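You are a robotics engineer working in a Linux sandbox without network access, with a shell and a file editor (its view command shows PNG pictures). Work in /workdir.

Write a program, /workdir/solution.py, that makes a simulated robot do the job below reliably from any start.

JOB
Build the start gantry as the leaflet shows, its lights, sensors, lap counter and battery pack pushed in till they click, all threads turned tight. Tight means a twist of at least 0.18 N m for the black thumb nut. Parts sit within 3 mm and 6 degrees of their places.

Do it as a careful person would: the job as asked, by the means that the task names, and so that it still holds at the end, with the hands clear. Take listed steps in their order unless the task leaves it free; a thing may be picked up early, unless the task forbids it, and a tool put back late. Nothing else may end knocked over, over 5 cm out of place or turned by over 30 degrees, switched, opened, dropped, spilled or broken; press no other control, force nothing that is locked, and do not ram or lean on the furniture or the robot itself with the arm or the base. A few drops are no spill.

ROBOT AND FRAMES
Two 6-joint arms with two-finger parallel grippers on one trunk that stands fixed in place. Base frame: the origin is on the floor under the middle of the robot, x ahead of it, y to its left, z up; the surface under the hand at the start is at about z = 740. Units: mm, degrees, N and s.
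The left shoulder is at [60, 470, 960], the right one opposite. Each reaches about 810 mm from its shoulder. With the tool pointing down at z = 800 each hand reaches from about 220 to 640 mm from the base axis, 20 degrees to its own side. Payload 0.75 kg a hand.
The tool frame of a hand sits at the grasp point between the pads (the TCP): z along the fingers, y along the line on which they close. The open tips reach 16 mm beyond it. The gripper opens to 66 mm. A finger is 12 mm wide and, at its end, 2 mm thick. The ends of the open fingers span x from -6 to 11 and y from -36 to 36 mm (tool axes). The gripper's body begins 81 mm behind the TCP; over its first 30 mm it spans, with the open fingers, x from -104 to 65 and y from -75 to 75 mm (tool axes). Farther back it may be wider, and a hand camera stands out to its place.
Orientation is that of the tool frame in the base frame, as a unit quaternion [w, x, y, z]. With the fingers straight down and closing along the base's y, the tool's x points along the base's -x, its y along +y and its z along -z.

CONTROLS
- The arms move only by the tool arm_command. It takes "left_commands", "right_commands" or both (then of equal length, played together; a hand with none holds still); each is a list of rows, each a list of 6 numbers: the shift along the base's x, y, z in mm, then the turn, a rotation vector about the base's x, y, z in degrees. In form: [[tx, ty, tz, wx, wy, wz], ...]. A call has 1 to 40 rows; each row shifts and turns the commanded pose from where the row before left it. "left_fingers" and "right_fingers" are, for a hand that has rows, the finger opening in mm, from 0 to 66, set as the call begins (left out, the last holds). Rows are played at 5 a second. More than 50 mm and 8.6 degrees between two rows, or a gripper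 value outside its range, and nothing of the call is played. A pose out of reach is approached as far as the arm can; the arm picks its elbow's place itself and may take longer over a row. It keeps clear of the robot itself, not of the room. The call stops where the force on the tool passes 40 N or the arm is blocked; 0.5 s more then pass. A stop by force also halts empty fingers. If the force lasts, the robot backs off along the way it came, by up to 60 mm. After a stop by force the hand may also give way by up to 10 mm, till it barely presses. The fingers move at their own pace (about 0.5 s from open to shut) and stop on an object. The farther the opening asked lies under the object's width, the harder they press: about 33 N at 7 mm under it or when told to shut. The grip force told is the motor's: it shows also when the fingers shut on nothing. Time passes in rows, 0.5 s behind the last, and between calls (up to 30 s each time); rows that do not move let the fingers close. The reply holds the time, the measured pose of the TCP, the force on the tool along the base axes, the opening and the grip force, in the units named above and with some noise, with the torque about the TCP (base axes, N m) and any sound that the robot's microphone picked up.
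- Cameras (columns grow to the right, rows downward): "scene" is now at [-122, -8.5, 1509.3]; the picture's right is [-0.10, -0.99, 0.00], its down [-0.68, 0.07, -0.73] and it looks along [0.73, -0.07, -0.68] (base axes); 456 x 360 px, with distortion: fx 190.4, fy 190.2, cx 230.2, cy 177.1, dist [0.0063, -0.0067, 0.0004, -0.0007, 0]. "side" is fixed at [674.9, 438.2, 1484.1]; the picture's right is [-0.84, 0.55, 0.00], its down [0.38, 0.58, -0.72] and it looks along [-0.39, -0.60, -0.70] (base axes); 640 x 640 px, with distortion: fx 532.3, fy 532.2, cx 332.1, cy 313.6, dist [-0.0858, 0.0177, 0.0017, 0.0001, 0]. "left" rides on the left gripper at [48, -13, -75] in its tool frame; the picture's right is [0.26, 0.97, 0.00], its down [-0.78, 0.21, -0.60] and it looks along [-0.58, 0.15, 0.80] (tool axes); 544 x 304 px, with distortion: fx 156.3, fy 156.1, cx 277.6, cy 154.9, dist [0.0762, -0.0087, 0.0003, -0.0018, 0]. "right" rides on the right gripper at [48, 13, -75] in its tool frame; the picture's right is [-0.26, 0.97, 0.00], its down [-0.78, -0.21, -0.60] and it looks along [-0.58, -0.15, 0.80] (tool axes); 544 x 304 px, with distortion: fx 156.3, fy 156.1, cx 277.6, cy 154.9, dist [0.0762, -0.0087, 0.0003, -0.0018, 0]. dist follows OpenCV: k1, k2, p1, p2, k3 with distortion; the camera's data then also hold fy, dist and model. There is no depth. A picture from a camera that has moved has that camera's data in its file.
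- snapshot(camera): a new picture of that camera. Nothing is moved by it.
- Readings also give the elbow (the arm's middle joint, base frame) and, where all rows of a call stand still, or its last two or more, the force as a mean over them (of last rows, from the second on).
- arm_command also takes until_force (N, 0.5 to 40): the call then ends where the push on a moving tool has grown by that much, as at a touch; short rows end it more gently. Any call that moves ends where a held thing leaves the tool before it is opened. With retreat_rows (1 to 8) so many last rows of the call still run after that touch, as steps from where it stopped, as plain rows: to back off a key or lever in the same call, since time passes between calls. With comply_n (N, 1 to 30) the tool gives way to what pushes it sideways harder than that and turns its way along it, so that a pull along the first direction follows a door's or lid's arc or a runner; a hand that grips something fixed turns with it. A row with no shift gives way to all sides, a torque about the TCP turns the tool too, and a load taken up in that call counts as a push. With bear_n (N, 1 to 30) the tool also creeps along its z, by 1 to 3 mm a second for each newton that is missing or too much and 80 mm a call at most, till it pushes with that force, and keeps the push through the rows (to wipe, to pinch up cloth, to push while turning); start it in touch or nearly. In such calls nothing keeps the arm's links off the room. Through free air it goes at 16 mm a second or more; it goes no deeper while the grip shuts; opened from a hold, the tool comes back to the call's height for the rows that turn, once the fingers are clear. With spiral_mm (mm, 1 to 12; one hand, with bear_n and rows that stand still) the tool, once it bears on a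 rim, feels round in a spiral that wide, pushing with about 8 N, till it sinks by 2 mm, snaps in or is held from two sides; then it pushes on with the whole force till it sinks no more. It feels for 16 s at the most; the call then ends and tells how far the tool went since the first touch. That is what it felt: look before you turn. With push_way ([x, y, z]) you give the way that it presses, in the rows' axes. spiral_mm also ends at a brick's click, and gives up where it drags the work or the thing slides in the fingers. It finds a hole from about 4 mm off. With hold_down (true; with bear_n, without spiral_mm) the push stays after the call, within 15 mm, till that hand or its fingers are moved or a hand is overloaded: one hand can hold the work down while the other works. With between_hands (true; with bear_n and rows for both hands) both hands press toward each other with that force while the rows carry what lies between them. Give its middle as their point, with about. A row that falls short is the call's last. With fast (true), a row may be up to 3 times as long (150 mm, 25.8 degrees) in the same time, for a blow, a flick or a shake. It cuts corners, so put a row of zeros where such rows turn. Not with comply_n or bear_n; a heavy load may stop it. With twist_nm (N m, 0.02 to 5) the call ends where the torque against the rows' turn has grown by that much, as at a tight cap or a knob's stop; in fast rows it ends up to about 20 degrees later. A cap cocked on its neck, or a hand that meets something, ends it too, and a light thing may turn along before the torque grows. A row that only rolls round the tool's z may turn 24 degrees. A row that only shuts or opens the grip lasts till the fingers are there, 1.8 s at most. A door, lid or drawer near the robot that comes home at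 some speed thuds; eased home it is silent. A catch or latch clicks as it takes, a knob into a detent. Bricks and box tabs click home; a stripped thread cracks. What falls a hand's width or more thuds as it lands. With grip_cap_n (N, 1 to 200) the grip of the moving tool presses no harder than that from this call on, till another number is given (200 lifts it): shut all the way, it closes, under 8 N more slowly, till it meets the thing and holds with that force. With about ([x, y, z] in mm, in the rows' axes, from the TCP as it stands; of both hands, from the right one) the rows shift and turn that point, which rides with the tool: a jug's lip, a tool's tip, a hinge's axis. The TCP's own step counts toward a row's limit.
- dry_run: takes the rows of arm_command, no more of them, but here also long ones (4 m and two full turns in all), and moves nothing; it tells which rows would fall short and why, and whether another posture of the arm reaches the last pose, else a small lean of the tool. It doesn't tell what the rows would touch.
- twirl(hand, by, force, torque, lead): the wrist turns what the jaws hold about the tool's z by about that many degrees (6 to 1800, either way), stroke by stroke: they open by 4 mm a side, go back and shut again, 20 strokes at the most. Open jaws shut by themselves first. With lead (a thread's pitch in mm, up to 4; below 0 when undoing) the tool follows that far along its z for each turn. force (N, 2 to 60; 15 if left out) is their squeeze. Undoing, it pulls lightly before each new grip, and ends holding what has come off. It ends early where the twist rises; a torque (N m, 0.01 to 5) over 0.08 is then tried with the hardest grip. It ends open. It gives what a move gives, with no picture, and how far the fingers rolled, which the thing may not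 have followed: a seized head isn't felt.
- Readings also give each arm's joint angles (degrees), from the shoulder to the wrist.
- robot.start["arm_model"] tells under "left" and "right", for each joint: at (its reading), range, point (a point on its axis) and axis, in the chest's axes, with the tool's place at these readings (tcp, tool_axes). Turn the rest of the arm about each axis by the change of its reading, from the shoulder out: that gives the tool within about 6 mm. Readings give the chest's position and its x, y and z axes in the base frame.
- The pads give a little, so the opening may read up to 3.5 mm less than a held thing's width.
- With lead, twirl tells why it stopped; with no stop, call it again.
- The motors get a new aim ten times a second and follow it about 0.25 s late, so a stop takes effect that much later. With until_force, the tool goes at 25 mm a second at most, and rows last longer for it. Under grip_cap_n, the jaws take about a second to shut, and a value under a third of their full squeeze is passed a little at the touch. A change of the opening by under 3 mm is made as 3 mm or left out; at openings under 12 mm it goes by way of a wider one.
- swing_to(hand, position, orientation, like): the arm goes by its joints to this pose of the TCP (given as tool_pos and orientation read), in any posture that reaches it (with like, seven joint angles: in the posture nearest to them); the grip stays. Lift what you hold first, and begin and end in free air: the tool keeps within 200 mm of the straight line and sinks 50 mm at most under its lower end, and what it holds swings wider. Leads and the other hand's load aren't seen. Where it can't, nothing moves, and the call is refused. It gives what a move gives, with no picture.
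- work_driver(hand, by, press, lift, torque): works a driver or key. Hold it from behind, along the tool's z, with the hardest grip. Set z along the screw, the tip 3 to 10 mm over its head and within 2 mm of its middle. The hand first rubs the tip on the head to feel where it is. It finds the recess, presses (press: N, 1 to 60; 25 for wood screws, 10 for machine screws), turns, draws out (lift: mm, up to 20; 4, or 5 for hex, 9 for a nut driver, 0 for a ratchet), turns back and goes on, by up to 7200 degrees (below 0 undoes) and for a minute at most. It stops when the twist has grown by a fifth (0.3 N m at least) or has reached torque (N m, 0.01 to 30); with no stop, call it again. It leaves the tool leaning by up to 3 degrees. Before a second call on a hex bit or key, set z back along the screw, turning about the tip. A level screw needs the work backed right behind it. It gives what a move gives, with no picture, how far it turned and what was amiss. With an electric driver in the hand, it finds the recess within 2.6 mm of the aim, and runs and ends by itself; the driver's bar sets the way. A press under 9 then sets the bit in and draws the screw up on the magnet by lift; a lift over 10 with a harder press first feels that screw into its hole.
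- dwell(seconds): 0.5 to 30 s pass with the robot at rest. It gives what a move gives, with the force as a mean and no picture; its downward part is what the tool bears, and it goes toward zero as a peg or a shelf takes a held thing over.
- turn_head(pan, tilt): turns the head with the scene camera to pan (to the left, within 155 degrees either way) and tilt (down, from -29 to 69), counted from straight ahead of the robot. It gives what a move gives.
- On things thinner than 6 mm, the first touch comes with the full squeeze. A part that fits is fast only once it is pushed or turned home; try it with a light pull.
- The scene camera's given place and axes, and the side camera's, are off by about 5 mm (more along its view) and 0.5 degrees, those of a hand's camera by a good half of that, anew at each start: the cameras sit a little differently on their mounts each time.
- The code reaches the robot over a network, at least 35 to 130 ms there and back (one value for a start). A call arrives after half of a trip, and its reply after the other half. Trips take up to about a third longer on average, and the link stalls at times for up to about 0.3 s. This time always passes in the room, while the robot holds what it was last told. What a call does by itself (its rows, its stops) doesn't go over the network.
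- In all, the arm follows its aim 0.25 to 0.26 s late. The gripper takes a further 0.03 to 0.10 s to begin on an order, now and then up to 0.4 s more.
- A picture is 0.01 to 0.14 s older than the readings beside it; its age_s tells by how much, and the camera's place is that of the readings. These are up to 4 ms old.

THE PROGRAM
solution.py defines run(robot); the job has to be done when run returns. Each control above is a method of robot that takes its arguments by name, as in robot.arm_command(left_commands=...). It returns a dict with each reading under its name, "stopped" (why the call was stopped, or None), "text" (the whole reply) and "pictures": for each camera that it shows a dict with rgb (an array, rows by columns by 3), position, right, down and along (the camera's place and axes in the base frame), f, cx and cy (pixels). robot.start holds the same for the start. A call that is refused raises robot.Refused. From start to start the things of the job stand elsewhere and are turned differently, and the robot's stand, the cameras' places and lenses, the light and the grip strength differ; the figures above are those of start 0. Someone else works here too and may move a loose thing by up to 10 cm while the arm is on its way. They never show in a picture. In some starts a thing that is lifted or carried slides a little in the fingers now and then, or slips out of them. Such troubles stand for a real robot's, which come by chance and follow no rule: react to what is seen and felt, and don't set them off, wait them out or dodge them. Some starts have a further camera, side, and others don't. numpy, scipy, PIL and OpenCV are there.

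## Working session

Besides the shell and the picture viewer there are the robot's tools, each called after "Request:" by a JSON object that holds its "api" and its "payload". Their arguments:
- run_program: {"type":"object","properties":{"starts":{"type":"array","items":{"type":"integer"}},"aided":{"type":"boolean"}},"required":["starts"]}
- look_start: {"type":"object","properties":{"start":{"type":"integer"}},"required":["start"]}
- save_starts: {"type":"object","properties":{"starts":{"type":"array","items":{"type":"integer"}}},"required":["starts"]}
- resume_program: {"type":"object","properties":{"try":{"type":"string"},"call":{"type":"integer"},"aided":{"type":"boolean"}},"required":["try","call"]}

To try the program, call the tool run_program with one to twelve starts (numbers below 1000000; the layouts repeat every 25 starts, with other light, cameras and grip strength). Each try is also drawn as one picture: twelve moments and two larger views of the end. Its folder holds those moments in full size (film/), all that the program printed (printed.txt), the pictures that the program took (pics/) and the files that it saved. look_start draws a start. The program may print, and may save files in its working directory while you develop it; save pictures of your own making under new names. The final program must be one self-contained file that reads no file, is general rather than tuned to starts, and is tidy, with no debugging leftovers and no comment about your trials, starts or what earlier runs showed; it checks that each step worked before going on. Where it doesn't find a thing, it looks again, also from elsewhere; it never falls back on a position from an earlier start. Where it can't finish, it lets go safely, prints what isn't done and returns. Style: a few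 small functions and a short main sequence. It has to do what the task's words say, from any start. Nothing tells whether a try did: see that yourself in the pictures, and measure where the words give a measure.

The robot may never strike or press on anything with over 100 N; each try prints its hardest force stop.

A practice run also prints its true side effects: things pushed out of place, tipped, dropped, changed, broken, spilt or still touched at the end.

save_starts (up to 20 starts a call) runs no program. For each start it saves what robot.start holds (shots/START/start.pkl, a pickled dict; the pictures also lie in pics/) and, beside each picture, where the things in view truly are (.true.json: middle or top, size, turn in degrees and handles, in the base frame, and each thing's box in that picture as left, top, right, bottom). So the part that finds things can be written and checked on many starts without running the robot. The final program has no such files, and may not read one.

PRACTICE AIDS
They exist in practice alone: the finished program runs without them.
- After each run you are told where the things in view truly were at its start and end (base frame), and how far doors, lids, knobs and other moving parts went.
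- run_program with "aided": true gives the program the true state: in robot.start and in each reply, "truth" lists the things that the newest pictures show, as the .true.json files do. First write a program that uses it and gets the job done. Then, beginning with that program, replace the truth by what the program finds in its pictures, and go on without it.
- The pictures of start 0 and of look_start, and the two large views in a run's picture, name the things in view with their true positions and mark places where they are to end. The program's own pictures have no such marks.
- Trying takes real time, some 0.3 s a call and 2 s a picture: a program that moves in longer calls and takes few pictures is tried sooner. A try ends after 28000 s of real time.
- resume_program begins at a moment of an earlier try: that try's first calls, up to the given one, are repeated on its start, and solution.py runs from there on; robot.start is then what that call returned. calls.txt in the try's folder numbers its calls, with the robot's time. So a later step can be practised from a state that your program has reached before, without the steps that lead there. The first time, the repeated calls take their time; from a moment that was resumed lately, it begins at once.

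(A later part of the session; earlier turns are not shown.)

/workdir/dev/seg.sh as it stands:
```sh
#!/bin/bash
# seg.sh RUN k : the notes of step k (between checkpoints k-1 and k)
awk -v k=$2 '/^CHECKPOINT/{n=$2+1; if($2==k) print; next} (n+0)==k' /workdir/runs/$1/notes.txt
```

Request:
{"api": "run_program", "payload": {"starts": [300,301,302,303,304,305,306,307,308,309,310,311]}}

```text
start 300: the program ran to its end; ended at 2214 s after 1091 calls; force stops 0; side effects: none; picture: runs/033_start300/film.png
truly, at the start (base frame, mm): gantry beam middle [324.0, -45.0, 748.0], turned -92.0 degrees; gantry post middle [398.0, 12.0, 793.0], turned -108.0 degrees; gantry post middle [487.0, 140.0, 793.0], turned -100.0 degrees; black thumb nut middle [363.0, 184.0, 747.0], turned 1.0 degrees; black thumb nut middle [420.0, 96.0, 747.0], turned -172.0 degrees; lane sensor middle [512.0, -538.0, 750.0], turned 150.0 degrees; lane sensor middle [347.0, -271.0, 750.0], turned 15.0 degrees; red start light middle [401.0, -483.0, 752.0], turned -39.0 degrees; yellow start light middle [288.0, -489.0, 752.0], turned -80.0 degrees; green start light middle [512.0, -477.0, 752.0], turned -106.0 degrees; lap counter middle [456.0, -482.0, 749.0], turned 10.0 degrees; battery pack middle [529.0, -362.0, 749.0], turned 173.0 degrees; start line base middle [485.0, -115.0, 753.0], turned -90.0 degrees; leaflet middle [673.0, -361.0, 873.0], turned -87.0 degrees
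truly, at the end (base frame, mm): gantry beam middle [510.0, -115.0, 834.0], turned -90.0 degrees; gantry post middle [510.0, 35.0, 799.0], turned -91.0 degrees; gantry post middle [510.0, -265.0, 799.0], turned -1.0 degrees; black thumb nut middle [510.0, -265.0, 849.0], turned -21.0 degrees; black thumb nut middle [510.0, 35.0, 849.0], turned -179.0 degrees; lane sensor middle [511.0, -203.0, 839.0], turned 169.0 degrees; lane sensor middle [510.0, -27.0, 839.0], turned 164.0 degrees; red start light middle [510.0, -75.0, 851.0], turned 155.0 degrees; yellow start light middle [510.0, -115.0, 851.0], turned -168.0 degrees; green start light middle [510.0, -155.0, 851.0], turned -170.0 degrees; lap counter middle [452.0, 25.0, 770.0], turned -90.0 degrees; battery pack middle [453.0, -263.0, 770.0], turned 89.0 degrees; leaflet middle [673.0, -361.0, 873.0], turned -87.0 degrees
** TROUBLE the base is not where it was  1643.8

start 301: the program ran to its end; ended at 1984 s after 1004 calls; force stops 0; side effects: none; picture: runs/033_start301/film.png
truly, at the start (base frame, mm): gantry beam middle [262.0, -22.0, 748.0], turned -85.0 degrees; gantry post middle [401.0, 189.0, 793.0], turned -120.0 degrees; gantry post middle [451.0, 248.0, 793.0], turned -108.0 degrees; black thumb nut middle [395.0, 322.0, 747.0], turned 41.0 degrees; black thumb nut middle [268.0, 300.0, 747.0], turned 126.0 degrees; lane sensor middle [378.0, -431.0, 750.0], turned -69.0 degrees; lane sensor middle [254.0, -434.0, 750.0], turned 68.0 degrees; red start light middle [429.0, -453.0, 752.0], turned 144.0 degrees; yellow start light middle [487.0, -337.0, 752.0], turned 139.0 degrees; green start light middle [267.0, -325.0, 752.0], turned 122.0 degrees; lap counter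 middle [428.0, -314.0, 769.0], turned -90.0 degrees; battery pack middle [269.0, -246.0, 749.0], turned -24.0 degrees; leaflet middle [626.0, -285.0, 873.0], turned -90.0 degrees; start line base middle [435.0, -65.0, 753.0], turned -90.0 degrees
truly, at the end (base frame, mm): gantry beam middle [461.0, -65.0, 834.0], turned -90.0 degrees; gantry post middle [460.0, -215.0, 799.0], turned -91.0 degrees; gantry post middle [460.0, 85.0, 799.0], turned -1.0 degrees; black thumb nut middle [460.0, 85.0, 849.0], turned 171.0 degrees; black thumb nut middle [460.0, -215.0, 849.0], turned 78.0 degrees; lane sensor middle [461.0, -153.0, 839.0], turned 170.0 degrees; lane sensor middle [460.0, 23.0, 839.0], turned -143.0 degrees; red start light middle [460.0, -25.0, 851.0], turned -169.0 degrees; yellow start light middle [461.0, -65.0, 851.0], turned 170.0 degrees; green start light middle [461.0, -105.0, 851.0], turned -153.0 degrees; lap counter middle [402.0, 75.0, 770.0], turned -91.0 degrees; battery pack middle [403.0, -213.0, 770.0], turned 90.0 degrees; leaflet middle [626.0, -285.0, 873.0], turned -90.0 degrees
truly, parts that move: pedal bin lid turns from 0 (shut) to 94 (open) degrees: -0 at the start, -0 to -0 on the way, -0 at the end
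** TROUBLE the thumb nut is not where it was  502.7
** TROUBLE the lane sensor is not where it was  1400.7

start 302: the program ran to its end; ended at 2000 s after 1004 calls; force stops 0; side effects: none; picture: runs/033_start302/film.png
truly, at the start (base frame, mm): gantry beam middle [329.0, -67.0, 748.0], turned -89.0 degrees; gantry post middle [398.0, 145.0, 793.0], turned -77.0 degrees; gantry post middle [353.0, 245.0, 793.0], turned -63.0 degrees; black thumb nut middle [533.0, 174.0, 747.0], turned 93.0 degrees; black thumb nut middle [289.0, 262.0, 747.0], turned 54.0 degrees; lane sensor middle [473.0, -452.0, 750.0], turned 115.0 degrees; lane sensor middle [273.0, -334.0, 750.0], turned 171.0 degrees; red start light middle [235.0, -198.0, 752.0], turned 162.0 degrees; yellow start light middle [356.0, -477.0, 752.0], turned 158.0 degrees; green start light middle [406.0, -468.0, 752.0], turned -19.0 degrees; lap counter middle [283.0, -441.0, 763.0], turned 94.0 degrees; battery pack middle [250.0, -243.0, 749.0], turned -90.0 degrees; start line base middle [435.0, -65.0, 753.0], turned -90.0 degrees; leaflet middle [633.0, -178.0, 873.0], turned -91.0 degrees
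truly, at the end (base frame, mm): gantry beam middle [460.0, -65.0, 834.0], turned -90.0 degrees; gantry post middle [460.0, 85.0, 799.0], turned 89.0 degrees; gantry post middle [460.0, -215.0, 799.0], turned 89.0 degrees; black thumb nut middle [460.0, 85.0, 849.0], turned -160.0 degrees; black thumb nut middle [460.0, -215.0, 849.0], turned 57.0 degrees; lane sensor middle [460.0, 23.0, 839.0], turned -174.0 degrees; lane sensor middle [461.0, -153.0, 839.0], turned 168.0 degrees; red start light middle [460.0, -25.0, 851.0], turned 177.0 degrees; yellow start light middle [460.0, -65.0, 851.0], turned -165.0 degrees; green start light middle [461.0, -105.0, 851.0], turned -168.0 degrees; lap counter middle [402.0, 75.0, 770.0], turned -90.0 degrees; battery pack middle [402.0, -213.0, 771.0], turned 89.0 degrees
** TROUBLE the beam has slipped out of the fingers  403.2
** TROUBLE the lane sensor is not where it was  1415.9

start 303: the program ran to its end; ended at 2282 s after 1140 calls; force stops 0; side effects: none; picture: runs/033_start303/film.png
truly, at the start (base frame, mm): gantry beam middle [422.0, 3.0, 748.0], turned -84.0 degrees; gantry post middle [576.0, 206.0, 793.0], turned -109.0 degrees; gantry post middle [486.0, 279.0, 793.0], turned -79.0 degrees; black thumb nut middle [373.0, 210.0, 747.0], turned 112.0 degrees; black thumb nut middle [375.0, 317.0, 747.0], turned 83.0 degrees; lane sensor middle [333.0, -360.0, 750.0], turned 103.0 degrees; lane sensor middle [504.0, -330.0, 763.0], turned -113.0 degrees; red start light middle [439.0, -452.0, 752.0], turned -20.0 degrees; yellow start light middle [361.0, -453.0, 752.0], turned -31.0 degrees; green start light middle [338.0, -228.0, 752.0], turned -155.0 degrees; lap counter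 middle [596.0, -309.0, 749.0], turned 98.0 degrees; battery pack middle [360.0, -100.0, 749.0], turned -80.0 degrees; leaflet middle [734.0, -277.0, 873.0], turned -88.0 degrees; start line base middle [535.0, -65.0, 753.0], turned -90.0 degrees
truly, at the end (base frame, mm): gantry beam middle [560.0, -65.0, 834.0], turned -90.0 degrees; gantry post middle [560.0, -215.0, 799.0], turned -2.0 degrees; gantry post middle [561.0, 85.0, 799.0], turned 178.0 degrees; black thumb nut middle [560.0, -215.0, 849.0], turned -38.0 degrees; black thumb nut middle [561.0, 85.0, 849.0], turned -91.0 degrees; lane sensor middle [561.0, -153.0, 839.0], turned -102.0 degrees; lane sensor middle [560.0, 23.0, 839.0], turned -158.0 degrees; red start light middle [560.0, -25.0, 851.0], turned -175.0 degrees; yellow start light middle [561.0, -65.0, 851.0], turned -152.0 degrees; green start light middle [561.0, -105.0, 851.0], turned -167.0 degrees; lap counter middle [502.0, 75.0, 770.0], turned -91.0 degrees; battery pack middle [503.0, -213.0, 770.0], turned 90.0 degrees
truly, parts that move: pedal bin lid turns from 0 (shut) to 94 (open) degrees: -0 at the start, -0 to -0 on the way, -0 at the end
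** TROUBLE the lane sensor is not where it was  1670.2
** TROUBLE the lap counter is not where it was  2020.7
** TROUBLE the lap counter is not where it was  2048.3

start 304: the program ran to its end; ended at 2905 s after 1049 calls; force stops 0; side effects: none; picture: runs/033_start304/film.png
truly, at the start (base frame, mm): gantry beam middle [260.0, -32.0, 748.0], turned -94.0 degrees; gantry post middle [486.0, 139.0, 793.0], turned -89.0 degrees; gantry post middle [540.0, 220.0, 793.0], turned -67.0 degrees; black thumb nut middle [300.0, 253.0, 747.0], turned 134.0 degrees; black thumb nut middle [529.0, 293.0, 747.0], turned -153.0 degrees; lane sensor middle [325.0, -62.0, 750.0], turned 147.0 degrees; lane sensor middle [418.0, -505.0, 750.0], turned -74.0 degrees; red start light middle [263.0, -508.0, 752.0], turned -170.0 degrees; yellow start light middle [456.0, -438.0, 752.0], turned -43.0 degrees; green start light middle [427.0, -305.0, 766.0], turned 27.0 degrees; lap counter middle [244.0, -326.0, 749.0], turned 57.0 degrees; battery pack middle [294.0, -466.0, 749.0], turned -89.0 degrees; leaflet middle [604.0, -294.0, 873.0], turned -89.0 degrees; start line base middle [435.0, -65.0, 753.0], turned -90.0 degrees
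truly, at the end (base frame, mm): gantry beam middle [495.0, -33.0, 762.0], turned -90.0 degrees; gantry post middle [460.0, -215.0, 799.0], turned -90.0 degrees; gantry post middle [453.0, 120.0, 758.0], turned -96.0 degrees; black thumb nut middle [471.0, 124.0, 780.0], turned 116.0 degrees; black thumb nut middle [461.0, 85.0, 771.0], turned 73.0 degrees; lane sensor middle [325.0, -62.0, 750.0], turned 147.0 degrees; lane sensor middle [418.0, -505.0, 750.0], turned -74.0 degrees; red start light middle [263.0, -508.0, 752.0], turned -170.0 degrees; yellow start light middle [456.0, -438.0, 752.0], turned -43.0 degrees; green start light middle [427.0, -305.0, 766.0], turned 27.0 degrees; lap counter middle [244.0, -326.0, 749.0], turned 57.0 degrees; battery pack middle [294.0, -466.0, 749.0], turned -89.0 degrees; leaflet middle [608.0, -295.0, 873.0], turned -90.0 degrees
truly, parts that move: pedal bin lid turns from 0 (shut) to 94 (open) degrees: -0 at the start, -0 to -0 on the way, -0 at the end
** TROUBLE a place is out of reach  576.5
** TROUBLE the base is not where it was  756.0
** TROUBLE the left arm is held back  759.8
** TROUBLE the base is not where it was  831.2
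** TROUBLE the left arm is held back  835.0
** TROUBLE the left arm is held back  838.1
** TROUBLE the base is not where it was  918.9
** TROUBLE the thumb nut is not where it was  938.2
** TROUBLE the thumb nut is not where it was  1593.1
** TROUBLE the thumb nut is not where it was  1928.9
** TROUBLE the thumb nut is not where it was  2484.4
** TROUBLE the thumb nut is not where it was  2898.4
** FAILED 3 the thumb nut is not where it was 2898.4

start 305: the program ran to its end; ended at 1801 s after 922 calls; force stops 0; side effects: none; picture: runs/033_start305/film.png
truly, at the start (base frame, mm): gantry beam middle [312.0, -76.0, 748.0], turned -100.0 degrees; gantry post middle [315.0, 157.0, 793.0], turned -130.0 degrees; gantry post middle [354.0, 230.0, 793.0], turned -75.0 degrees; black thumb nut middle [525.0, 134.0, 747.0], turned -130.0 degrees; black thumb nut middle [415.0, 163.0, 747.0], turned 131.0 degrees; lane sensor middle [235.0, -300.0, 750.0], turned -163.0 degrees; lane sensor middle [344.0, -439.0, 749.0], turned -123.0 degrees; red start light middle [401.0, -430.0, 752.0], turned -73.0 degrees; yellow start light middle [446.0, -443.0, 752.0], turned -118.0 degrees; green start light middle [273.0, -341.0, 752.0], turned 160.0 degrees; lap counter middle [428.0, -314.0, 769.0], turned -90.0 degrees; battery pack middle [369.0, -492.0, 749.0], turned 81.0 degrees; leaflet middle [627.0, -289.0, 873.0], turned -88.0 degrees; start line base middle [435.0, -65.0, 753.0], turned -90.0 degrees
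truly, at the end (base frame, mm): gantry beam middle [461.0, -65.0, 834.0], turned -90.0 degrees; gantry post middle [460.0, -215.0, 799.0], turned -91.0 degrees; gantry post middle [460.0, 85.0, 799.0], turned -1.0 degrees; black thumb nut middle [461.0, -215.0, 849.0], turned 123.0 degrees; black thumb nut middle [460.0, 85.0, 849.0], turned -31.0 degrees; lane sensor middle [460.0, 23.0, 839.0], turned -166.0 degrees; lane sensor middle [461.0, -153.0, 839.0], turned 96.0 degrees; red start light middle [461.0, -25.0, 851.0], turned 171.0 degrees; yellow start light middle [461.0, -65.0, 851.0], turned 152.0 degrees; green start light middle [461.0, -105.0, 851.0], turned 170.0 degrees; lap counter middle [403.0, 75.0, 770.0], turned -90.0 degrees; battery pack middle [402.0, -213.0, 770.0], turned 90.0 degrees; leaflet middle [627.0, -289.0, 873.0], turned -88.0 degrees
** not home 3.47 282.9

start 306: the program ran to its end; ended at 1874 s after 956 calls; force stops 0; side effects: none; picture: runs/033_start306/film.png
truly, at the start (base frame, mm): gantry beam middle [321.0, -87.0, 748.0], turned -98.0 degrees; gantry post middle [540.0, 123.0, 793.0], turned -57.0 degrees; gantry post middle [421.0, 258.0, 793.0], turned -80.0 degrees; black thumb nut middle [373.0, 190.0, 747.0], turned -92.0 degrees; black thumb nut middle [335.0, 281.0, 747.0], turned 11.0 degrees; lane sensor middle [269.0, -317.0, 750.0], turned -46.0 degrees; lane sensor middle [237.0, -120.0, 750.0], turned 61.0 degrees; red start light middle [276.0, -470.0, 752.0], turned 44.0 degrees; yellow start light middle [252.0, -230.0, 752.0], turned 162.0 degrees; green start light middle [470.0, -274.0, 752.0], turned 60.0 degrees; lap counter middle [489.0, -375.0, 749.0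], turned -119.0 degrees; battery pack middle [241.0, -435.0, 749.0], turned 117.0 degrees; start line base middle [435.0, -65.0, 753.0], turned -90.0 degrees; leaflet middle [634.0, -246.0, 873.0], turned -91.0 degrees
truly, at the end (base frame, mm): gantry beam middle [461.0, -65.0, 834.0], turned -90.0 degrees; gantry post middle [461.0, -214.0, 799.0], turned 0.0 degrees; gantry post middle [460.0, 85.0, 799.0], turned -1.0 degrees; black thumb nut middle [460.0, 85.0, 849.0], turned -154.0 degrees; black thumb nut middle [461.0, -214.0, 849.0], turned -53.0 degrees; lane sensor middle [461.0, 23.0, 839.0], turned -163.0 degrees; lane sensor middle [461.0, -153.0, 839.0], turned -159.0 degrees; red start light middle [461.0, -25.0, 851.0], turned 178.0 degrees; yellow start light middle [461.0, -65.0, 851.0], turned 155.0 degrees; green start light middle [461.0, -105.0, 851.0], turned -153.0 degrees; lap counter middle [402.0, 75.0, 770.0], turned -90.0 degrees; battery pack middle [403.0, -213.0, 770.0], turned 90.0 degrees
truly, parts that move: pedal bin lid turns from 0 (shut) to 94 (open) degrees: -0 at the start, -0 to -0 on the way, -0 at the end
** not home 3.43 273.6
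** TROUBLE the beam is not where it was  411.5

start 307: the program ran to its end; ended at 2131 s after 1064 calls; force stops 0; side effects: none; picture: runs/033_start307/film.png
truly, at the start (base frame, mm): gantry beam middle [228.0, 22.0, 748.0], turned -96.0 degrees; gantry post middle [497.0, 102.0, 793.0], turned -96.0 degrees; gantry post middle [417.0, 285.0, 793.0], turned -57.0 degrees; black thumb nut middle [328.0, 148.0, 747.0], turned 42.0 degrees; black thumb nut middle [341.0, 246.0, 747.0], turned -122.0 degrees; lane sensor middle [267.0, -188.0, 750.0], turned -21.0 degrees; lane sensor middle [443.0, -407.0, 750.0], turned -129.0 degrees; red start light middle [201.0, -303.0, 752.0], turned 139.0 degrees; yellow start light middle [205.0, -352.0, 752.0], turned 180.0 degrees; green start light middle [328.0, -438.0, 752.0], turned -117.0 degrees; lap counter middle [421.0, -287.0, 752.0], turned 103.0 degrees; battery pack middle [369.0, -487.0, 749.0], turned -40.0 degrees; start line base middle [385.0, -65.0, 753.0], turned -90.0 degrees; leaflet middle [582.0, -293.0, 873.0], turned -89.0 degrees
truly, at the end (base frame, mm): gantry beam middle [411.0, -65.0, 834.0], turned -90.0 degrees; gantry post middle [410.0, -215.0, 799.0], turned -2.0 degrees; gantry post middle [410.0, 85.0, 799.0], turned -1.0 degrees; black thumb nut middle [410.0, -215.0, 849.0], turned -13.0 degrees; black thumb nut middle [410.0, 85.0, 849.0], turned 30.0 degrees; lane sensor middle [411.0, -153.0, 839.0], turned 139.0 degrees; lane sensor middle [410.0, 23.0, 839.0], turned -166.0 degrees; red start light middle [410.0, -25.0, 851.0], turned 153.0 degrees; yellow start light middle [411.0, -65.0, 851.0], turned -88.0 degrees; green start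 light middle [411.0, -105.0, 851.0], turned 139.0 degrees; lap counter middle [352.0, 75.0, 770.0], turned -89.0 degrees; battery pack middle [352.0, -213.0, 770.0], turned 90.0 degrees; leaflet middle [582.0, -293.0, 873.0], turned -89.0 degrees
truly, parts that move: pedal bin lid turns from 0 (shut) to 94 (open) degrees: -0 at the start, -0 to -0 on the way, -0 at the end
** TROUBLE the lane sensor is not where it was  1342.3
** TROUBLE the yellow light is not where it was  1570.1
** TROUBLE the green light is not where it was  1728.1

start 308: the program ran to its end; ended at 2064 s after 1051 calls; force stops 0; side effects: none; picture: runs/033_start308/film.png
truly, at the start (base frame, mm): gantry beam middle [309.0, -34.0, 748.0], turned -86.0 degrees; gantry post middle [381.0, 64.0, 793.0], turned -113.0 degrees; gantry post middle [447.0, 156.0, 793.0], turned -99.0 degrees; black thumb nut middle [541.0, 187.0, 747.0], turned -43.0 degrees; black thumb nut middle [361.0, 170.0, 747.0], turned 143.0 degrees; lane sensor middle [414.0, -518.0, 750.0], turned -11.0 degrees; lane sensor middle [300.0, -246.0, 750.0], turned 156.0 degrees; red start light middle [471.0, -447.0, 752.0], turned -122.0 degrees; yellow start light middle [419.0, -441.0, 752.0], turned 141.0 degrees; green start light middle [298.0, -366.0, 752.0], turned -164.0 degrees; lap counter middle [523.0, -390.0, 751.0], turned -62.0 degrees; battery pack middle [527.0, -268.0, 749.0], turned 155.0 degrees; start line base middle [485.0, -65.0, 753.0], turned -90.0 degrees; leaflet middle [674.0, -274.0, 873.0], turned -92.0 degrees
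truly, at the end (base frame, mm): gantry beam middle [511.0, -64.0, 834.0], turned -90.0 degrees; gantry post middle [510.0, 85.0, 799.0], turned -2.0 degrees; gantry post middle [510.0, -215.0, 799.0], turned -2.0 degrees; black thumb nut middle [510.0, -215.0, 849.0], turned -118.0 degrees; black thumb nut middle [510.0, 85.0, 849.0], turned -32.0 degrees; lane sensor middle [511.0, -152.0, 839.0], turned -93.0 degrees; lane sensor middle [511.0, 24.0, 839.0], turned -174.0 degrees; red start light middle [511.0, -24.0, 851.0], turned 136.0 degrees; yellow start light middle [511.0, -64.0, 851.0], turned -143.0 degrees; green start light middle [511.0, -105.0, 851.0], turned 178.0 degrees; lap counter middle [452.0, 75.0, 770.0], turned -90.0 degrees; battery pack middle [452.0, -213.0, 771.0], turned 89.0 degrees
** TROUBLE the beam is not where it was  444.7
** TROUBLE a place is out of reach  1120.0

start 309: the program ran to its end; ended at 1846 s after 930 calls; force stops 0; side effects: none; picture: runs/033_start309/film.png
truly, at the start (base frame, mm): gantry beam middle [299.0, -25.0, 748.0], turned 107.0 degrees; gantry post middle [536.0, 128.0, 793.0], turned -111.0 degrees; gantry post middle [523.0, 224.0, 793.0], turned -64.0 degrees; black thumb nut middle [406.0, 276.0, 747.0], turned 62.0 degrees; black thumb nut middle [448.0, 206.0, 747.0], turned -87.0 degrees; lane sensor middle [329.0, -240.0, 750.0], turned -177.0 degrees; lane sensor middle [455.0, -399.0, 754.0], turned -41.0 degrees; red start light middle [373.0, -445.0, 752.0], turned -178.0 degrees; yellow start light middle [297.0, -446.0, 752.0], turned 178.0 degrees; green start light middle [353.0, -478.0, 752.0], turned -83.0 degrees; lap counter middle [243.0,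 -265.0, 749.0], turned 91.0 degrees; battery pack middle [475.0, -327.0, 751.0], turned -33.0 degrees; start line base middle [435.0, -65.0, 753.0], turned -90.0 degrees; leaflet middle [622.0, -338.0, 873.0], turned -90.0 degrees
truly, at the end (base frame, mm): gantry beam middle [461.0, -65.0, 834.0], turned -90.0 degrees; gantry post middle [461.0, -215.0, 799.0], turned 180.0 degrees; gantry post middle [460.0, 84.0, 799.0], turned -1.0 degrees; black thumb nut middle [460.0, 84.0, 849.0], turned -130.0 degrees; black thumb nut middle [461.0, -215.0, 849.0], turned 149.0 degrees; lane sensor middle [461.0, -153.0, 839.0], turned 177.0 degrees; lane sensor middle [460.0, 23.0, 839.0], turned -177.0 degrees; red start light middle [461.0, -25.0, 851.0], turned 169.0 degrees; yellow start light middle [461.0, -65.0, 851.0], turned 169.0 degrees; green start light middle [461.0, -105.0, 851.0], turned -173.0 degrees; lap counter middle [403.0, 75.0, 770.0], turned -90.0 degrees; battery pack middle [403.0, -213.0, 770.0], turned 90.0 degrees; leaflet middle [622.0, -338.0, 873.0], turned -90.0 degrees
truly, parts that move: pedal bin lid turns from 0 (shut) to 94 (open) degrees: -0 at the start, -0 to -0 on the way, -0 at the end

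start 310: the program ran to its end; ended at 1977 s after 975 calls; force stops 3, the hardest at 42 N; side effects: none; picture: runs/033_start310/film.png
truly, at the start (base frame, mm): gantry beam middle [267.0, -69.0, 748.0], turned -78.0 degrees; gantry post middle [526.0, 142.0, 793.0], turned -131.0 degrees; gantry post middle [330.0, 219.0, 793.0], turned -84.0 degrees; black thumb nut middle [300.0, 133.0, 747.0], turned 50.0 degrees; black thumb nut middle [620.0, 195.0, 747.0], turned 46.0 degrees; lane sensor middle [483.0, -404.0, 750.0], turned -21.0 degrees; lane sensor middle [399.0, -449.0, 750.0], turned 64.0 degrees; red start light middle [270.0, -449.0, 752.0], turned 163.0 degrees; yellow start light middle [350.0, -484.0, 752.0], turned -165.0 degrees; green start light middle [243.0, -315.0, 752.0], turned -160.0 degrees; lap counter middle [481.0, -331.0, 751.0], turned 151.0 degrees; battery pack middle [476.0, -481.0, 749.0], turned 93.0 degrees; start line base middle [435.0, -65.0, 753.0], turned -90.0 degrees; leaflet middle [626.0, -285.0, 873.0], turned -90.0 degrees
truly, at the end (base frame, mm): gantry beam middle [461.0, -65.0, 834.0], turned -90.0 degrees; gantry post middle [461.0, -215.0, 799.0], turned 90.0 degrees; gantry post middle [460.0, 85.0, 799.0], turned 89.0 degrees; black thumb nut middle [460.0, 85.0, 849.0], turned 135.0 degrees; black thumb nut middle [461.0, -215.0, 849.0], turned 16.0 degrees; lane sensor middle [461.0, -153.0, 839.0], turned 178.0 degrees; lane sensor middle [461.0, 23.0, 839.0], turned -172.0 degrees; red start light middle [461.0, -25.0, 851.0], turned -152.0 degrees; yellow start light middle [461.0, -65.0, 851.0], turned 170.0 degrees; green start light middle [461.0, -105.0,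 851.0], turned -150.0 degrees; lap counter middle [403.0, 75.0, 770.0], turned -90.0 degrees; battery pack middle [403.0, -213.0, 770.0], turned 89.0 degrees
** TROUBLE stopped in row 14 (right hand): the force on the tool passed its limit at 40 N  1829.2
** relax failed 1830.0
** TROUBLE stopped in row 5 (right hand): the force on the tool passed its limit at 40 N ( 1844.2

start 311: the program ran to its end; ended at 1944 s after 887 calls; force stops 0; side effects: none; picture: runs/033_start311/film.png
truly, at the start (base frame, mm): gantry beam middle [291.0, -157.0, 748.0], turned -108.0 degrees; gantry post middle [318.0, 93.0, 793.0], turned -117.0 degrees; gantry post middle [321.0, 194.0, 793.0], turned -57.0 degrees; black thumb nut middle [267.0, 176.0, 747.0], turned -117.0 degrees; black thumb nut middle [451.0, 185.0, 747.0], turned 147.0 degrees; lane sensor middle [572.0, -78.0, 750.0], turned -91.0 degrees; lane sensor middle [496.0, -432.0, 750.0], turned 74.0 degrees; red start light middle [316.0, -471.0, 752.0], turned 72.0 degrees; yellow start light middle [255.0, -381.0, 752.0], turned 80.0 degrees; green start light middle [344.0, -519.0, 752.0], turned -54.0 degrees; lap counter middle [485.0, -334.0, 751.0], turned -165.0 degrees; battery pack middle [426.0, -515.0, 749.0], turned -39.0 degrees; start line base middle [435.0, -115.0, 753.0], turned -90.0 degrees; leaflet middle [637.0, -334.0, 873.0], turned -89.0 degrees
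truly, at the end (base frame, mm): gantry beam middle [460.0, -114.0, 834.0], turned -90.0 degrees; gantry post middle [460.0, -265.0, 799.0], turned -92.0 degrees; gantry post middle [460.0, 35.0, 799.0], turned 88.0 degrees; black thumb nut middle [460.0, -265.0, 849.0], turned 108.0 degrees; black thumb nut middle [460.0, 35.0, 849.0], turned -126.0 degrees; lane sensor middle [572.0, -78.0, 750.0], turned -91.0 degrees; lane sensor middle [460.0, -26.0, 839.0], turned -167.0 degrees; red start light middle [316.0, -471.0, 752.0], turned 72.0 degrees; yellow start light middle [255.0, -381.0, 752.0], turned 80.0 degrees; green start light middle [344.0, -519.0, 752.0], turned -54.0 degrees; lap counter middle [485.0, -334.0, 751.0], turned -165.0 degrees; battery pack middle [426.0, -515.0, 749.0], turned -39.0 degrees; leaflet middle [631.0, -306.0, 873.0], turned -91.0 degrees
truly, parts that move: pedal bin lid turns from 0 (shut) to 94 (open) degrees: -0 at the start, -0 to -0 on the way, -0 at the end
** TROUBLE the lane sensor is out of reach  1507.2
** TROUBLE the lane sensor is out of reach  1542.0
** TROUBLE the lane sensor is out of reach  1580.6
** TROUBLE the lane sensor is out of reach  1619.9
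** TROUBLE the lane sensor is out of reach  1658.7
** TROUBLE the lane sensor is out of reach  1698.1
** TROUBLE the lane sensor is out of reach  1736.1
** TROUBLE the lane sensor is out of reach  1773.0
** TROUBLE the lane sensor is out of reach  1814.1
** TROUBLE the lane sensor is out of reach  1854.6
** TROUBLE the lane sensor is out of reach  1895.8
** TROUBLE the lane sensor is out of reach  1935.8
** FAILED 6 the lane sensor is out of reach 1935.8
```

```bash
cd /workdir/dev; for k in 1 2 3; do ./seg.sh 033_start304 $k | grep -v locate | cut -c1-200; done | head -150
```

```text
plan post 0.36 left 22 None
 # 27 call 106 t 234.00
pick post left lean 15.01 0.66 0.99 [0.0, -0.5, -0.1, 0.1, -0.5, -0.3]
    settle [0.8, -1.6, -0.7, -0.1, -0.0, -0.2]
    settle [0.1, 0.1, 0.9, -0.1, -0.3, 0.2]
  miss [-0.3, 0.4, -0.3, 0.2, 0.1, -0.1]
  miss [-0.2, 0.4, -0.6, 0.1, 0.2, 0.0]
  width 21.10 22
plan post 0.18 left 22.10 None
 # 28 call 119 t 270.20
  grip [0.78, 0.7] [-1.1, 0.8, 1.2, 0.3, 1.1, 0.6]
  gantry 0.93 [-0.2, 0.1, 0.1, 0.2, -0.2, 0.1]
  aim [-0.7, 1.2, 42.3] 42.50 [-1.1, -0.0, -0.7] [2.7, -2.6, -1.7]
    settle [0.2, -0.9, 0.3, -0.2, -0.1, 0.1]
    settle [0.2, 0.6, -0.3, 0.0, -0.0, 0.2]
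 # 29 call 123 t 277.50
  grip [0.79, 0.72] [-0.2, 0.1, 0.4, -0.1, -0.1, 0.0]
  gantry 0.91 [0.1, -0.1, 0.3, 0.2, -0.4, -0.0]
  aim [-0.7, -0.2, 22.9] 22.99 [0.1, 0.2, -0.2] [1.7, -1.0, 2.0]
  probe [-0.2, -0.2, 0.6, 0.1, 0.2, -0.3] [0.7, -0.8, 2.2]
 # 30 call 126 t 281.60
  grip [0.8, 0.73] [0.1, -0.0, -0.0, 0.1, 0.3, 0.0]
  gantry 0.94 [-0.1, -0.1, 0.3, 0.3, -0.3, -0.1]
  aim [-0.0, -0.2, 13.6] 13.65 [-0.2, 0.1, -0.2] [0.2, 0.3, 2.6]
  feed 8.08 [-0.7, 0.6, -0.3, 0.0, 0.0, -0.1] [-3.7, 4.0, 1.6]
  feed 3.04 [-0.8, 0.6, -0.1, 0.1, 0.1, -0.0] [-2.3, 1.7, 1.9]
  feed -2.00 [-0.2, 0.5, -0.5, 0.1, 0.1, 0.1] [-0.4, -1.0, 1.9]
 # 31 call 131 t 288.40
  grip [0.83, 0.75] [-0.1, 0.1, 0.0, -0.1, -0.1, -0.1]
  gantry 0.91 [-0.0, 0.2, 0.7, 0.3, -0.3, 0.1]
  aim [-0.8, 0.7, -3.3] -3.22 [0.2, 0.3, 0.1] [0.1, 0.7, 0.9]
 # 32 call 136 t 295.10
  gantry 0.93 [0.0, 0.2, 0.2, 0.2, -0.3, -0.1]
  left 0.90 [-0.3, 0.5, -4.1, -0.6, -0.7, -0.0]
CHECKPOINT 1 call 136 t 295.10 cpu 65
plan post 3.65 left 22 [341.0, 18.0, 740.0]
 # 33 call 141 t 301.90
pick post left lean 15.22 0.86 1.33 [0.1, 0.1, -2.2, 0.1, -0.1, -1.2]
    settle [0.0, -2.3, 0.2, -0.1, -0.3, -0.2]
    settle [-1.1, 0.8, 0.6, 0.2, 0.1, -0.1]
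    settle [0.8, 0.4, 1.0, -0.1, 0.3, -0.1]
  miss [0.9, 0.9, -1.2, -0.1, 0.1, 0.1]
  miss [0.5, 1.2, -1.0, -0.1, 0.0, 0.1]
  width 21.10 22
plan post 3.47 left 22.10 [341.0, 18.0, 740.0]
 # 34 call 155 t 342.20
  grip [0.81, 0.73] [-0.3, 0.7, 0.4, 0.8, 0.4, -0.2]
    settle [0.1, -1.5, 0.5, -0.3, -0.3, -0.1]
  down [-1.0, -1.3, -2.4, -0.1, -0.1, -0.1]
plan post 0.29 right 22 None
 # 35 call 167 t 371.70
pick post right lean 15.41 0.77 1.21 [-2.3, -0.7, -1.5, 0.1, -0.4, -0.1]
    settle [-0.9, 1.3, -0.9, 0.2, 0.0, 0.2]
    settle [1.3, 1.6, 3.5, 0.6, -0.4, -0.0]
    settle [0.4, 0.7, 1.2, 0.3, -0.1, 0.1]
  miss [-0.5, -0.7, -1.7, -0.1, 0.1, 0.1]
  miss [-1.0, -1.7, -1.7, -0.2, 0.2, 0.1]
  width 21.10 22
plan post 0.15 right 22.10 None
 # 36 call 179 t 397.80
  grip [0.84, 0.75] [0.2, -0.5, 2.2, -1.1, 0.3, -0.3]
  gantry 0.91 [1.3, 0.0, 1.4, -0.0, -0.5, 0.0]
  aim [-2.2, -1.3, 40.1] 40.47 [-0.3, 1.8, -0.0] [5.1, 3.6, -0.6]
    settle [0.5, 0.0, -1.0, 0.1, -0.1, -0.2]
 # 37 call 182 t 402.70
  grip [0.84, 0.75] [-0.1, -0.0, 0.2, -0.1, 0.0, 0.1]
  gantry 0.88 [-0.0, -0.2, 1.8, -0.0, -0.4, 0.0]
  aim [-0.8, -0.1, 23.7] 23.80 [-0.2, 0.1, 0.1] [1.2, 1.3, 2.1]
    settle [-0.2, 0.4, -0.1, -0.1, 0.1, 0.3]
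  probe [0.5, 0.1, -0.0, 0.2, -0.1, -0.3] [1.0, 0.2, 2.3]
 # 38 call 186 t 409.80
  grip [0.84, 0.74] [0.0, 0.1, 0.2, -0.2, 0.3, -0.0]
  gantry 0.88 [0.1, -0.3, 1.4, -0.0, -0.4, -0.1]
  aim [0.0, 0.1, 12.9] 12.93 [-0.2, 0.0, -0.3] [0.8, 0.5, 2.0]
  feed 8.20 [-0.5, 0.2, -0.4, -0.1, -0.0, -0.2] [1.0, 1.7, 2.9]
  feed 3.10 [-0.3, 0.0, -1.1, -0.2, -0.0, -0.2] [0.5, 0.4, 2.1]
  feed -2.00 [-0.5, 0.4, -0.9, -0.1, -0.1, -0.2] [1.3, 1.3, 2.4]
 # 39 call 191 t 416.60
  grip [0.78, 0.73] [0.0, 0.0, -0.1, 0.0, 0.1, -0.1]
  gantry 0.86 [-0.1, 0.0, 1.5, -0.0, -0.4, -0.0]
  aim [-0.2, 0.1, -3.2] -3.09 [-0.2, -0.2, -0.1] [1.2, 1.7, 2.4]
 # 40 call 196 t 423.30
  gantry 0.91 [-0.0, 0.4, 1.3, -0.0, -0.3, 0.1]
  left 0.87 [-0.4, -0.0, -2.8, -0.9, 0.0, -0.1]
CHECKPOINT 2 call 196 t 423.30 cpu 78
plan beam 1.75 right 32 None
 # 41 call 202 t 437.30
pick beam right lean 14.75 0.94 1.39 [-1.4, -0.7, -0.0, 0.0, 2.3, -0.1]
    settle [-0.6, 0.4, -0.2, -0.1, 0.0, 0.2]
    settle [-0.9, 0.2, -0.4, 0.1, 0.0, 0.0]
  miss [-0.4, 0.2, 0.3, 0.1, -0.1, -0.2]
  miss [0.4, 0.4, -0.6, 0.1, -0.1, -0.3]
  width 31.70 32
plan beam 0.14 right 32.70 None
 # 42 call 213 t 457.90
  grip [0.89, 0.81] [0.2, 0.0, 0.0, -0.1, 0.4, 0.3]
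  gantry 0.89 [-1.1, 0.4, 1.2, 0.1, -0.2, 0.0]
  aim [0.9, -0.4, 48.6] 48.92 [-0.1, 0.5, -0.6] [1.5, 0.9, -1.6]
    settle [0.5, 1.4, 1.7, 0.5, -0.2, 0.1]
    settle [-0.9, -0.5, 0.1, -0.0, 0.0, 0.1]
 # 43 call 217 t 465.80
  grip [0.89, 0.81] [0.0, 0.0, -0.0, -0.0, 0.0, -0.0]
  gantry 0.92 [0.1, -0.4, 1.0, -0.0, -0.2, -0.0]
  aim [0.7, 0.8, 29.7] 29.89 [0.1, 0.0, -0.0] [1.1, 1.2, 0.8]
    settle [-1.1, 0.0, -0.7, -0.1, -0.0, 0.0]
    settle [-1.5, -0.0, -0.2, -0.1, -0.0, 0.0]
    settle [-0.2, -0.5, -0.4, 0.0, 0.0, 0.0]
  probe [-0.5, 0.2, 0.1, -0.1, 0.0, -0.0] [0.5, 1.3, 1.0]
  wiggled [-1.3, -0.3, -7.1, -0.3, 0.4, -0.1] [5.2, 4.3, 0.1]
 # 44 call 224 t 482.60
  grip [0.91, 0.83] [0.0, 0.0, 0.0, -0.0, -0.0, -0.0]
  gantry 0.93 [-0.1, 0.0, 0.8, -0.1, -0.2, -0.1]
  aim [-1.6, -0.6, 12.3] 13.19 [-0.3, 0.4, 0.0] [5.1, 3.8, -0.9]
  feed 14.22 [-0.9, 0.2, -2.1, -0.1, 0.1, -0.0] [-2.1, -1.7, 0.0]
  feed 8.81 [-0.5, 0.8, 0.2, 0.0, 0.1, -0.1] [0.9, 1.3, 0.5]
  feed 3.41 [-0.2, 1.0, 0.7, 0.0, 0.1, -0.1] [0.9, 1.4, 1.3]
  feed -2.00 [0.1, 1.7, 2.8, 0.2, -0.0, 0.0] [3.1, 2.0, 8.2]
 # 45 call 230 t 491.70
  grip [0.9, 0.82] [0.0, -0.0, 0.0, 0.0, -0.2, -0.0]
  gantry 0.94 [0.1, 0.3, 0.6, -0.2, -0.2, 0.1]
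  aim [0.2, 1.4, 0.9] 1.30 [0.1, -0.0, -0.1] [3.0, 2.2, 9.3]
 # 46 call 235 t 500.00
  gantry 0.95 [0.1, 1.3, 0.7, -0.4, -0.2, 0.1]
    then 0.94 [0.0, 0.2, 0.3, 0.0, 0.0, -0.0]
  left 0.94 [-0.0, 0.1, 1.5, -0.0, 0.1, -0.0]
CHECKPOINT 3 call 235 t 500.00 cpu 89
```

```bash
cd /workdir/dev; grep -v locate ../runs/033_start311/notes.txt | cut -c1-200 | sed -n '1,60p'; grep -n "plan lane" ../runs/033_start311/notes.txt
```

```text
  found beam [(-0.33, 0, 429, -530, 748), (-0.13, 0, 250, -384, 748), (1.04, 1, 297, -161, 750)]
  found lap counter [(1.15, 1, 492, -336, 751)]
  found battery pack [(1.17, 1, 434, -519, 749)]
  found red light [(1.17, 1, 324, -476, 750)]
  found yellow light [(1.03, 1, 262, -385, 753)]
  found green light [(1.06, 1, 353, -523, 752)]
  found lane sensor [(1.21, 1, 504, -435, 749), (1.09, 1, 578, -80, 750)]
  found post [(0.93, 1, 323, 190, 792), (0.46, 0, 609, -551, 751), (0.42, 0, 322, 89, 792), (0.51, 0, 602, -551, 752), (0.34, 0, 191, -345, 751), (0.47, 0, 609, -551, 751), (0.4, 0, 192, -456, 751), (
  found thumb nut [(1.14, 1, 269, 171, 746), (1.34, 1, 454, 182, 747)]
  found post [(0.46, 0, 609, -551, 751), (0.42, 0, 322, 89, 792), (0.34, 0, 191, -345, 751), (0.47, 0, 600, -548, 753), (0.47, 0, 609, -551, 751), (0.4, 0, 192, -456, 751), (0.35, 0, 193, -95, 751), (
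  found post [(0.42, 0, 322, 89, 792), (0.19, 0, 602, -542, 750), (0.22, 0, 595, -529, 791), (0.51, 0, 192, -456, 751), (0.11, 0, 546, -516, 793), (0.35, 0, 193, -95, 751), (0.44, 0, 190, -585, 751), 
  found post [(0.42, 0, 322, 89, 792), (0.19, 0, 602, -542, 750), (0.22, 0, 595, -529, 791), (0.11, 0, 546, -516, 793), (0.1, 0, 200, -399, 751), (0.11, 0, 200, -398, 751), (0.35, 0, 193, -95, 751), (
  found post [(0.78, 0, 322, 90, 793), (0.12, 0, 552, -519, 792), (0.1, 0, 564, -525, 794), (0.4, 0, 598, -302, 751), (-0.17, 0, 445, -85, 795), (-0.39, 0, 436, -176, 747), (-0.01, 0, 473, -286, 793),
  found post [(0.86, 1, 321, 89, 794)]
CHECKPOINT 0 call 171 t 434.30 cpu 147
plan post 0.35 left 22 None
 # 47 call 177 t 453.20
pick post left lean 14.88 0.78 1.12 [0.9, 0.1, -0.0, 0.1, 0.0, 0.1]
    settle [-0.3, -0.1, -0.3, -0.1, 0.1, 0.2]
  miss [1.1, 0.5, 0.1, 0.0, -0.3, 0.0]
  miss [1.3, 0.3, 0.3, 0.1, -0.3, 0.1]
  width 21.00 22
plan post 0.19 left 22.00 None
 # 48 call 188 t 476.70
  grip [0.76, 0.67] [-1.0, 0.5, 1.9, -0.3, 0.7, 0.2]
  gantry 0.93 [-1.1, 0.8, -1.0, 0.2, 0.0, 0.0]
  aim [-0.3, -0.4, 42.6] 42.82 [-0.8, 0.2, -0.3] [1.8, -1.0, 0.2]
    settle [0.5, -1.2, 1.6, -0.2, -0.1, -0.1]
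    settle [0.2, -0.2, 0.2, -0.2, -0.1, 0.2]
 # 49 call 192 t 483.40
  grip [0.77, 0.68] [-0.2, 0.1, 0.3, -0.0, -0.1, 0.1]
  gantry 0.91 [0.1, -0.4, -0.7, 0.2, -0.1, 0.0]
  aim [-0.5, 1.0, 22.4] 22.47 [0.2, 0.2, -0.3] [-0.7, 1.2, 1.2]
    settle [-0.6, 0.8, -0.8, 0.2, 0.1, -0.1]
    settle [-0.1, 0.3, -1.0, 0.1, 0.0, 0.0]
  probe [-0.2, -0.5, 1.1, -0.1, 0.0, -0.1] [0.7, -0.8, 3.2]
 # 50 call 197 t 492.10
  grip [0.77, 0.67] [0.2, -0.0, 0.0, 0.1, 0.4, -0.0]
  gantry 0.93 [-0.3, 0.1, -0.8, 0.2, -0.1, -0.1]
  aim [0.5, -1.0, 13.9] 14.08 [-0.5, -0.2, 0.1] [0.6, -0.2, 3.2]
  feed 8.12 [0.5, -0.1, 5.2, -0.6, -0.2, 0.0] [-7.2, 7.6, 8.0]
  wiggled [-0.2, -0.1, -8.3, 0.1, 0.2, -0.1] [9.2, -8.3, -0.8]
  feed 3.06 [-0.2, 0.1, -5.3, -0.1, 0.0, 0.0] [7.8, -6.9, 0.1]
  feed -2.00 [-0.4, 0.1, -1.5, -0.1, -0.1, -0.1] [4.2, -3.6, 2.9]
 # 51 call 203 t 502.80
  grip [0.77, 0.66] [0.2, -0.1, -0.0, 0.3, 0.4, -0.1]
  gantry 0.93 [0.1, -0.2, -0.8, 0.3, -0.1, 0.0]
  aim [0.1, -0.7, -3.5] -3.31 [-0.6, -0.4, 0.0] [4.6, -2.4, 4.2]
 # 52 call 208 t 509.50
  gantry 0.94 [0.1, 0.4, -1.2, 0.2, -0.0, 0.0]
  left 0.87 [0.1, -0.1, -4.6, -0.8, 0.0, 0.2]
CHECKPOINT 1 call 208 t 509.50 cpu 157
plan post 1.40 right 22 None
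 # 53 call 215 t 526.00
pick post right lean 14.80 0.50 0.91 [2.4, 2.2, -0.5, -1.2, -0.3, -1.9]
    settle [-0.7, 0.5, -0.7, -0.1, 0.2, 0.2]
    settle [0.0, -0.6, -0.4, 0.1, 0.0, -0.4]
  miss [0.6, 0.2, -0.4, 0.0, 0.0, -0.3]
  miss [1.6, 0.8, 1.8, 0.2, -0.2, -0.3]
  width 21.00 22
548:plan lane sensor 3.61 right 20 None
556:plan lane sensor 1.53 right 19.50 None
584:plan lane sensor inf left 20 None
588:plan lane sensor inf left 20 None
592:plan lane sensor inf left 20 None
596:plan lane sensor inf left 20 None
600:plan lane sensor inf left 20 None
604:plan lane sensor inf left 20 None
608:plan lane sensor inf left 20 None
612:plan lane sensor inf left 20 None
616:plan lane sensor inf left 20 None
620:plan lane sensor inf left 20 None
624:plan lane sensor inf left 20 None
628:plan lane sensor inf left 20 None
```

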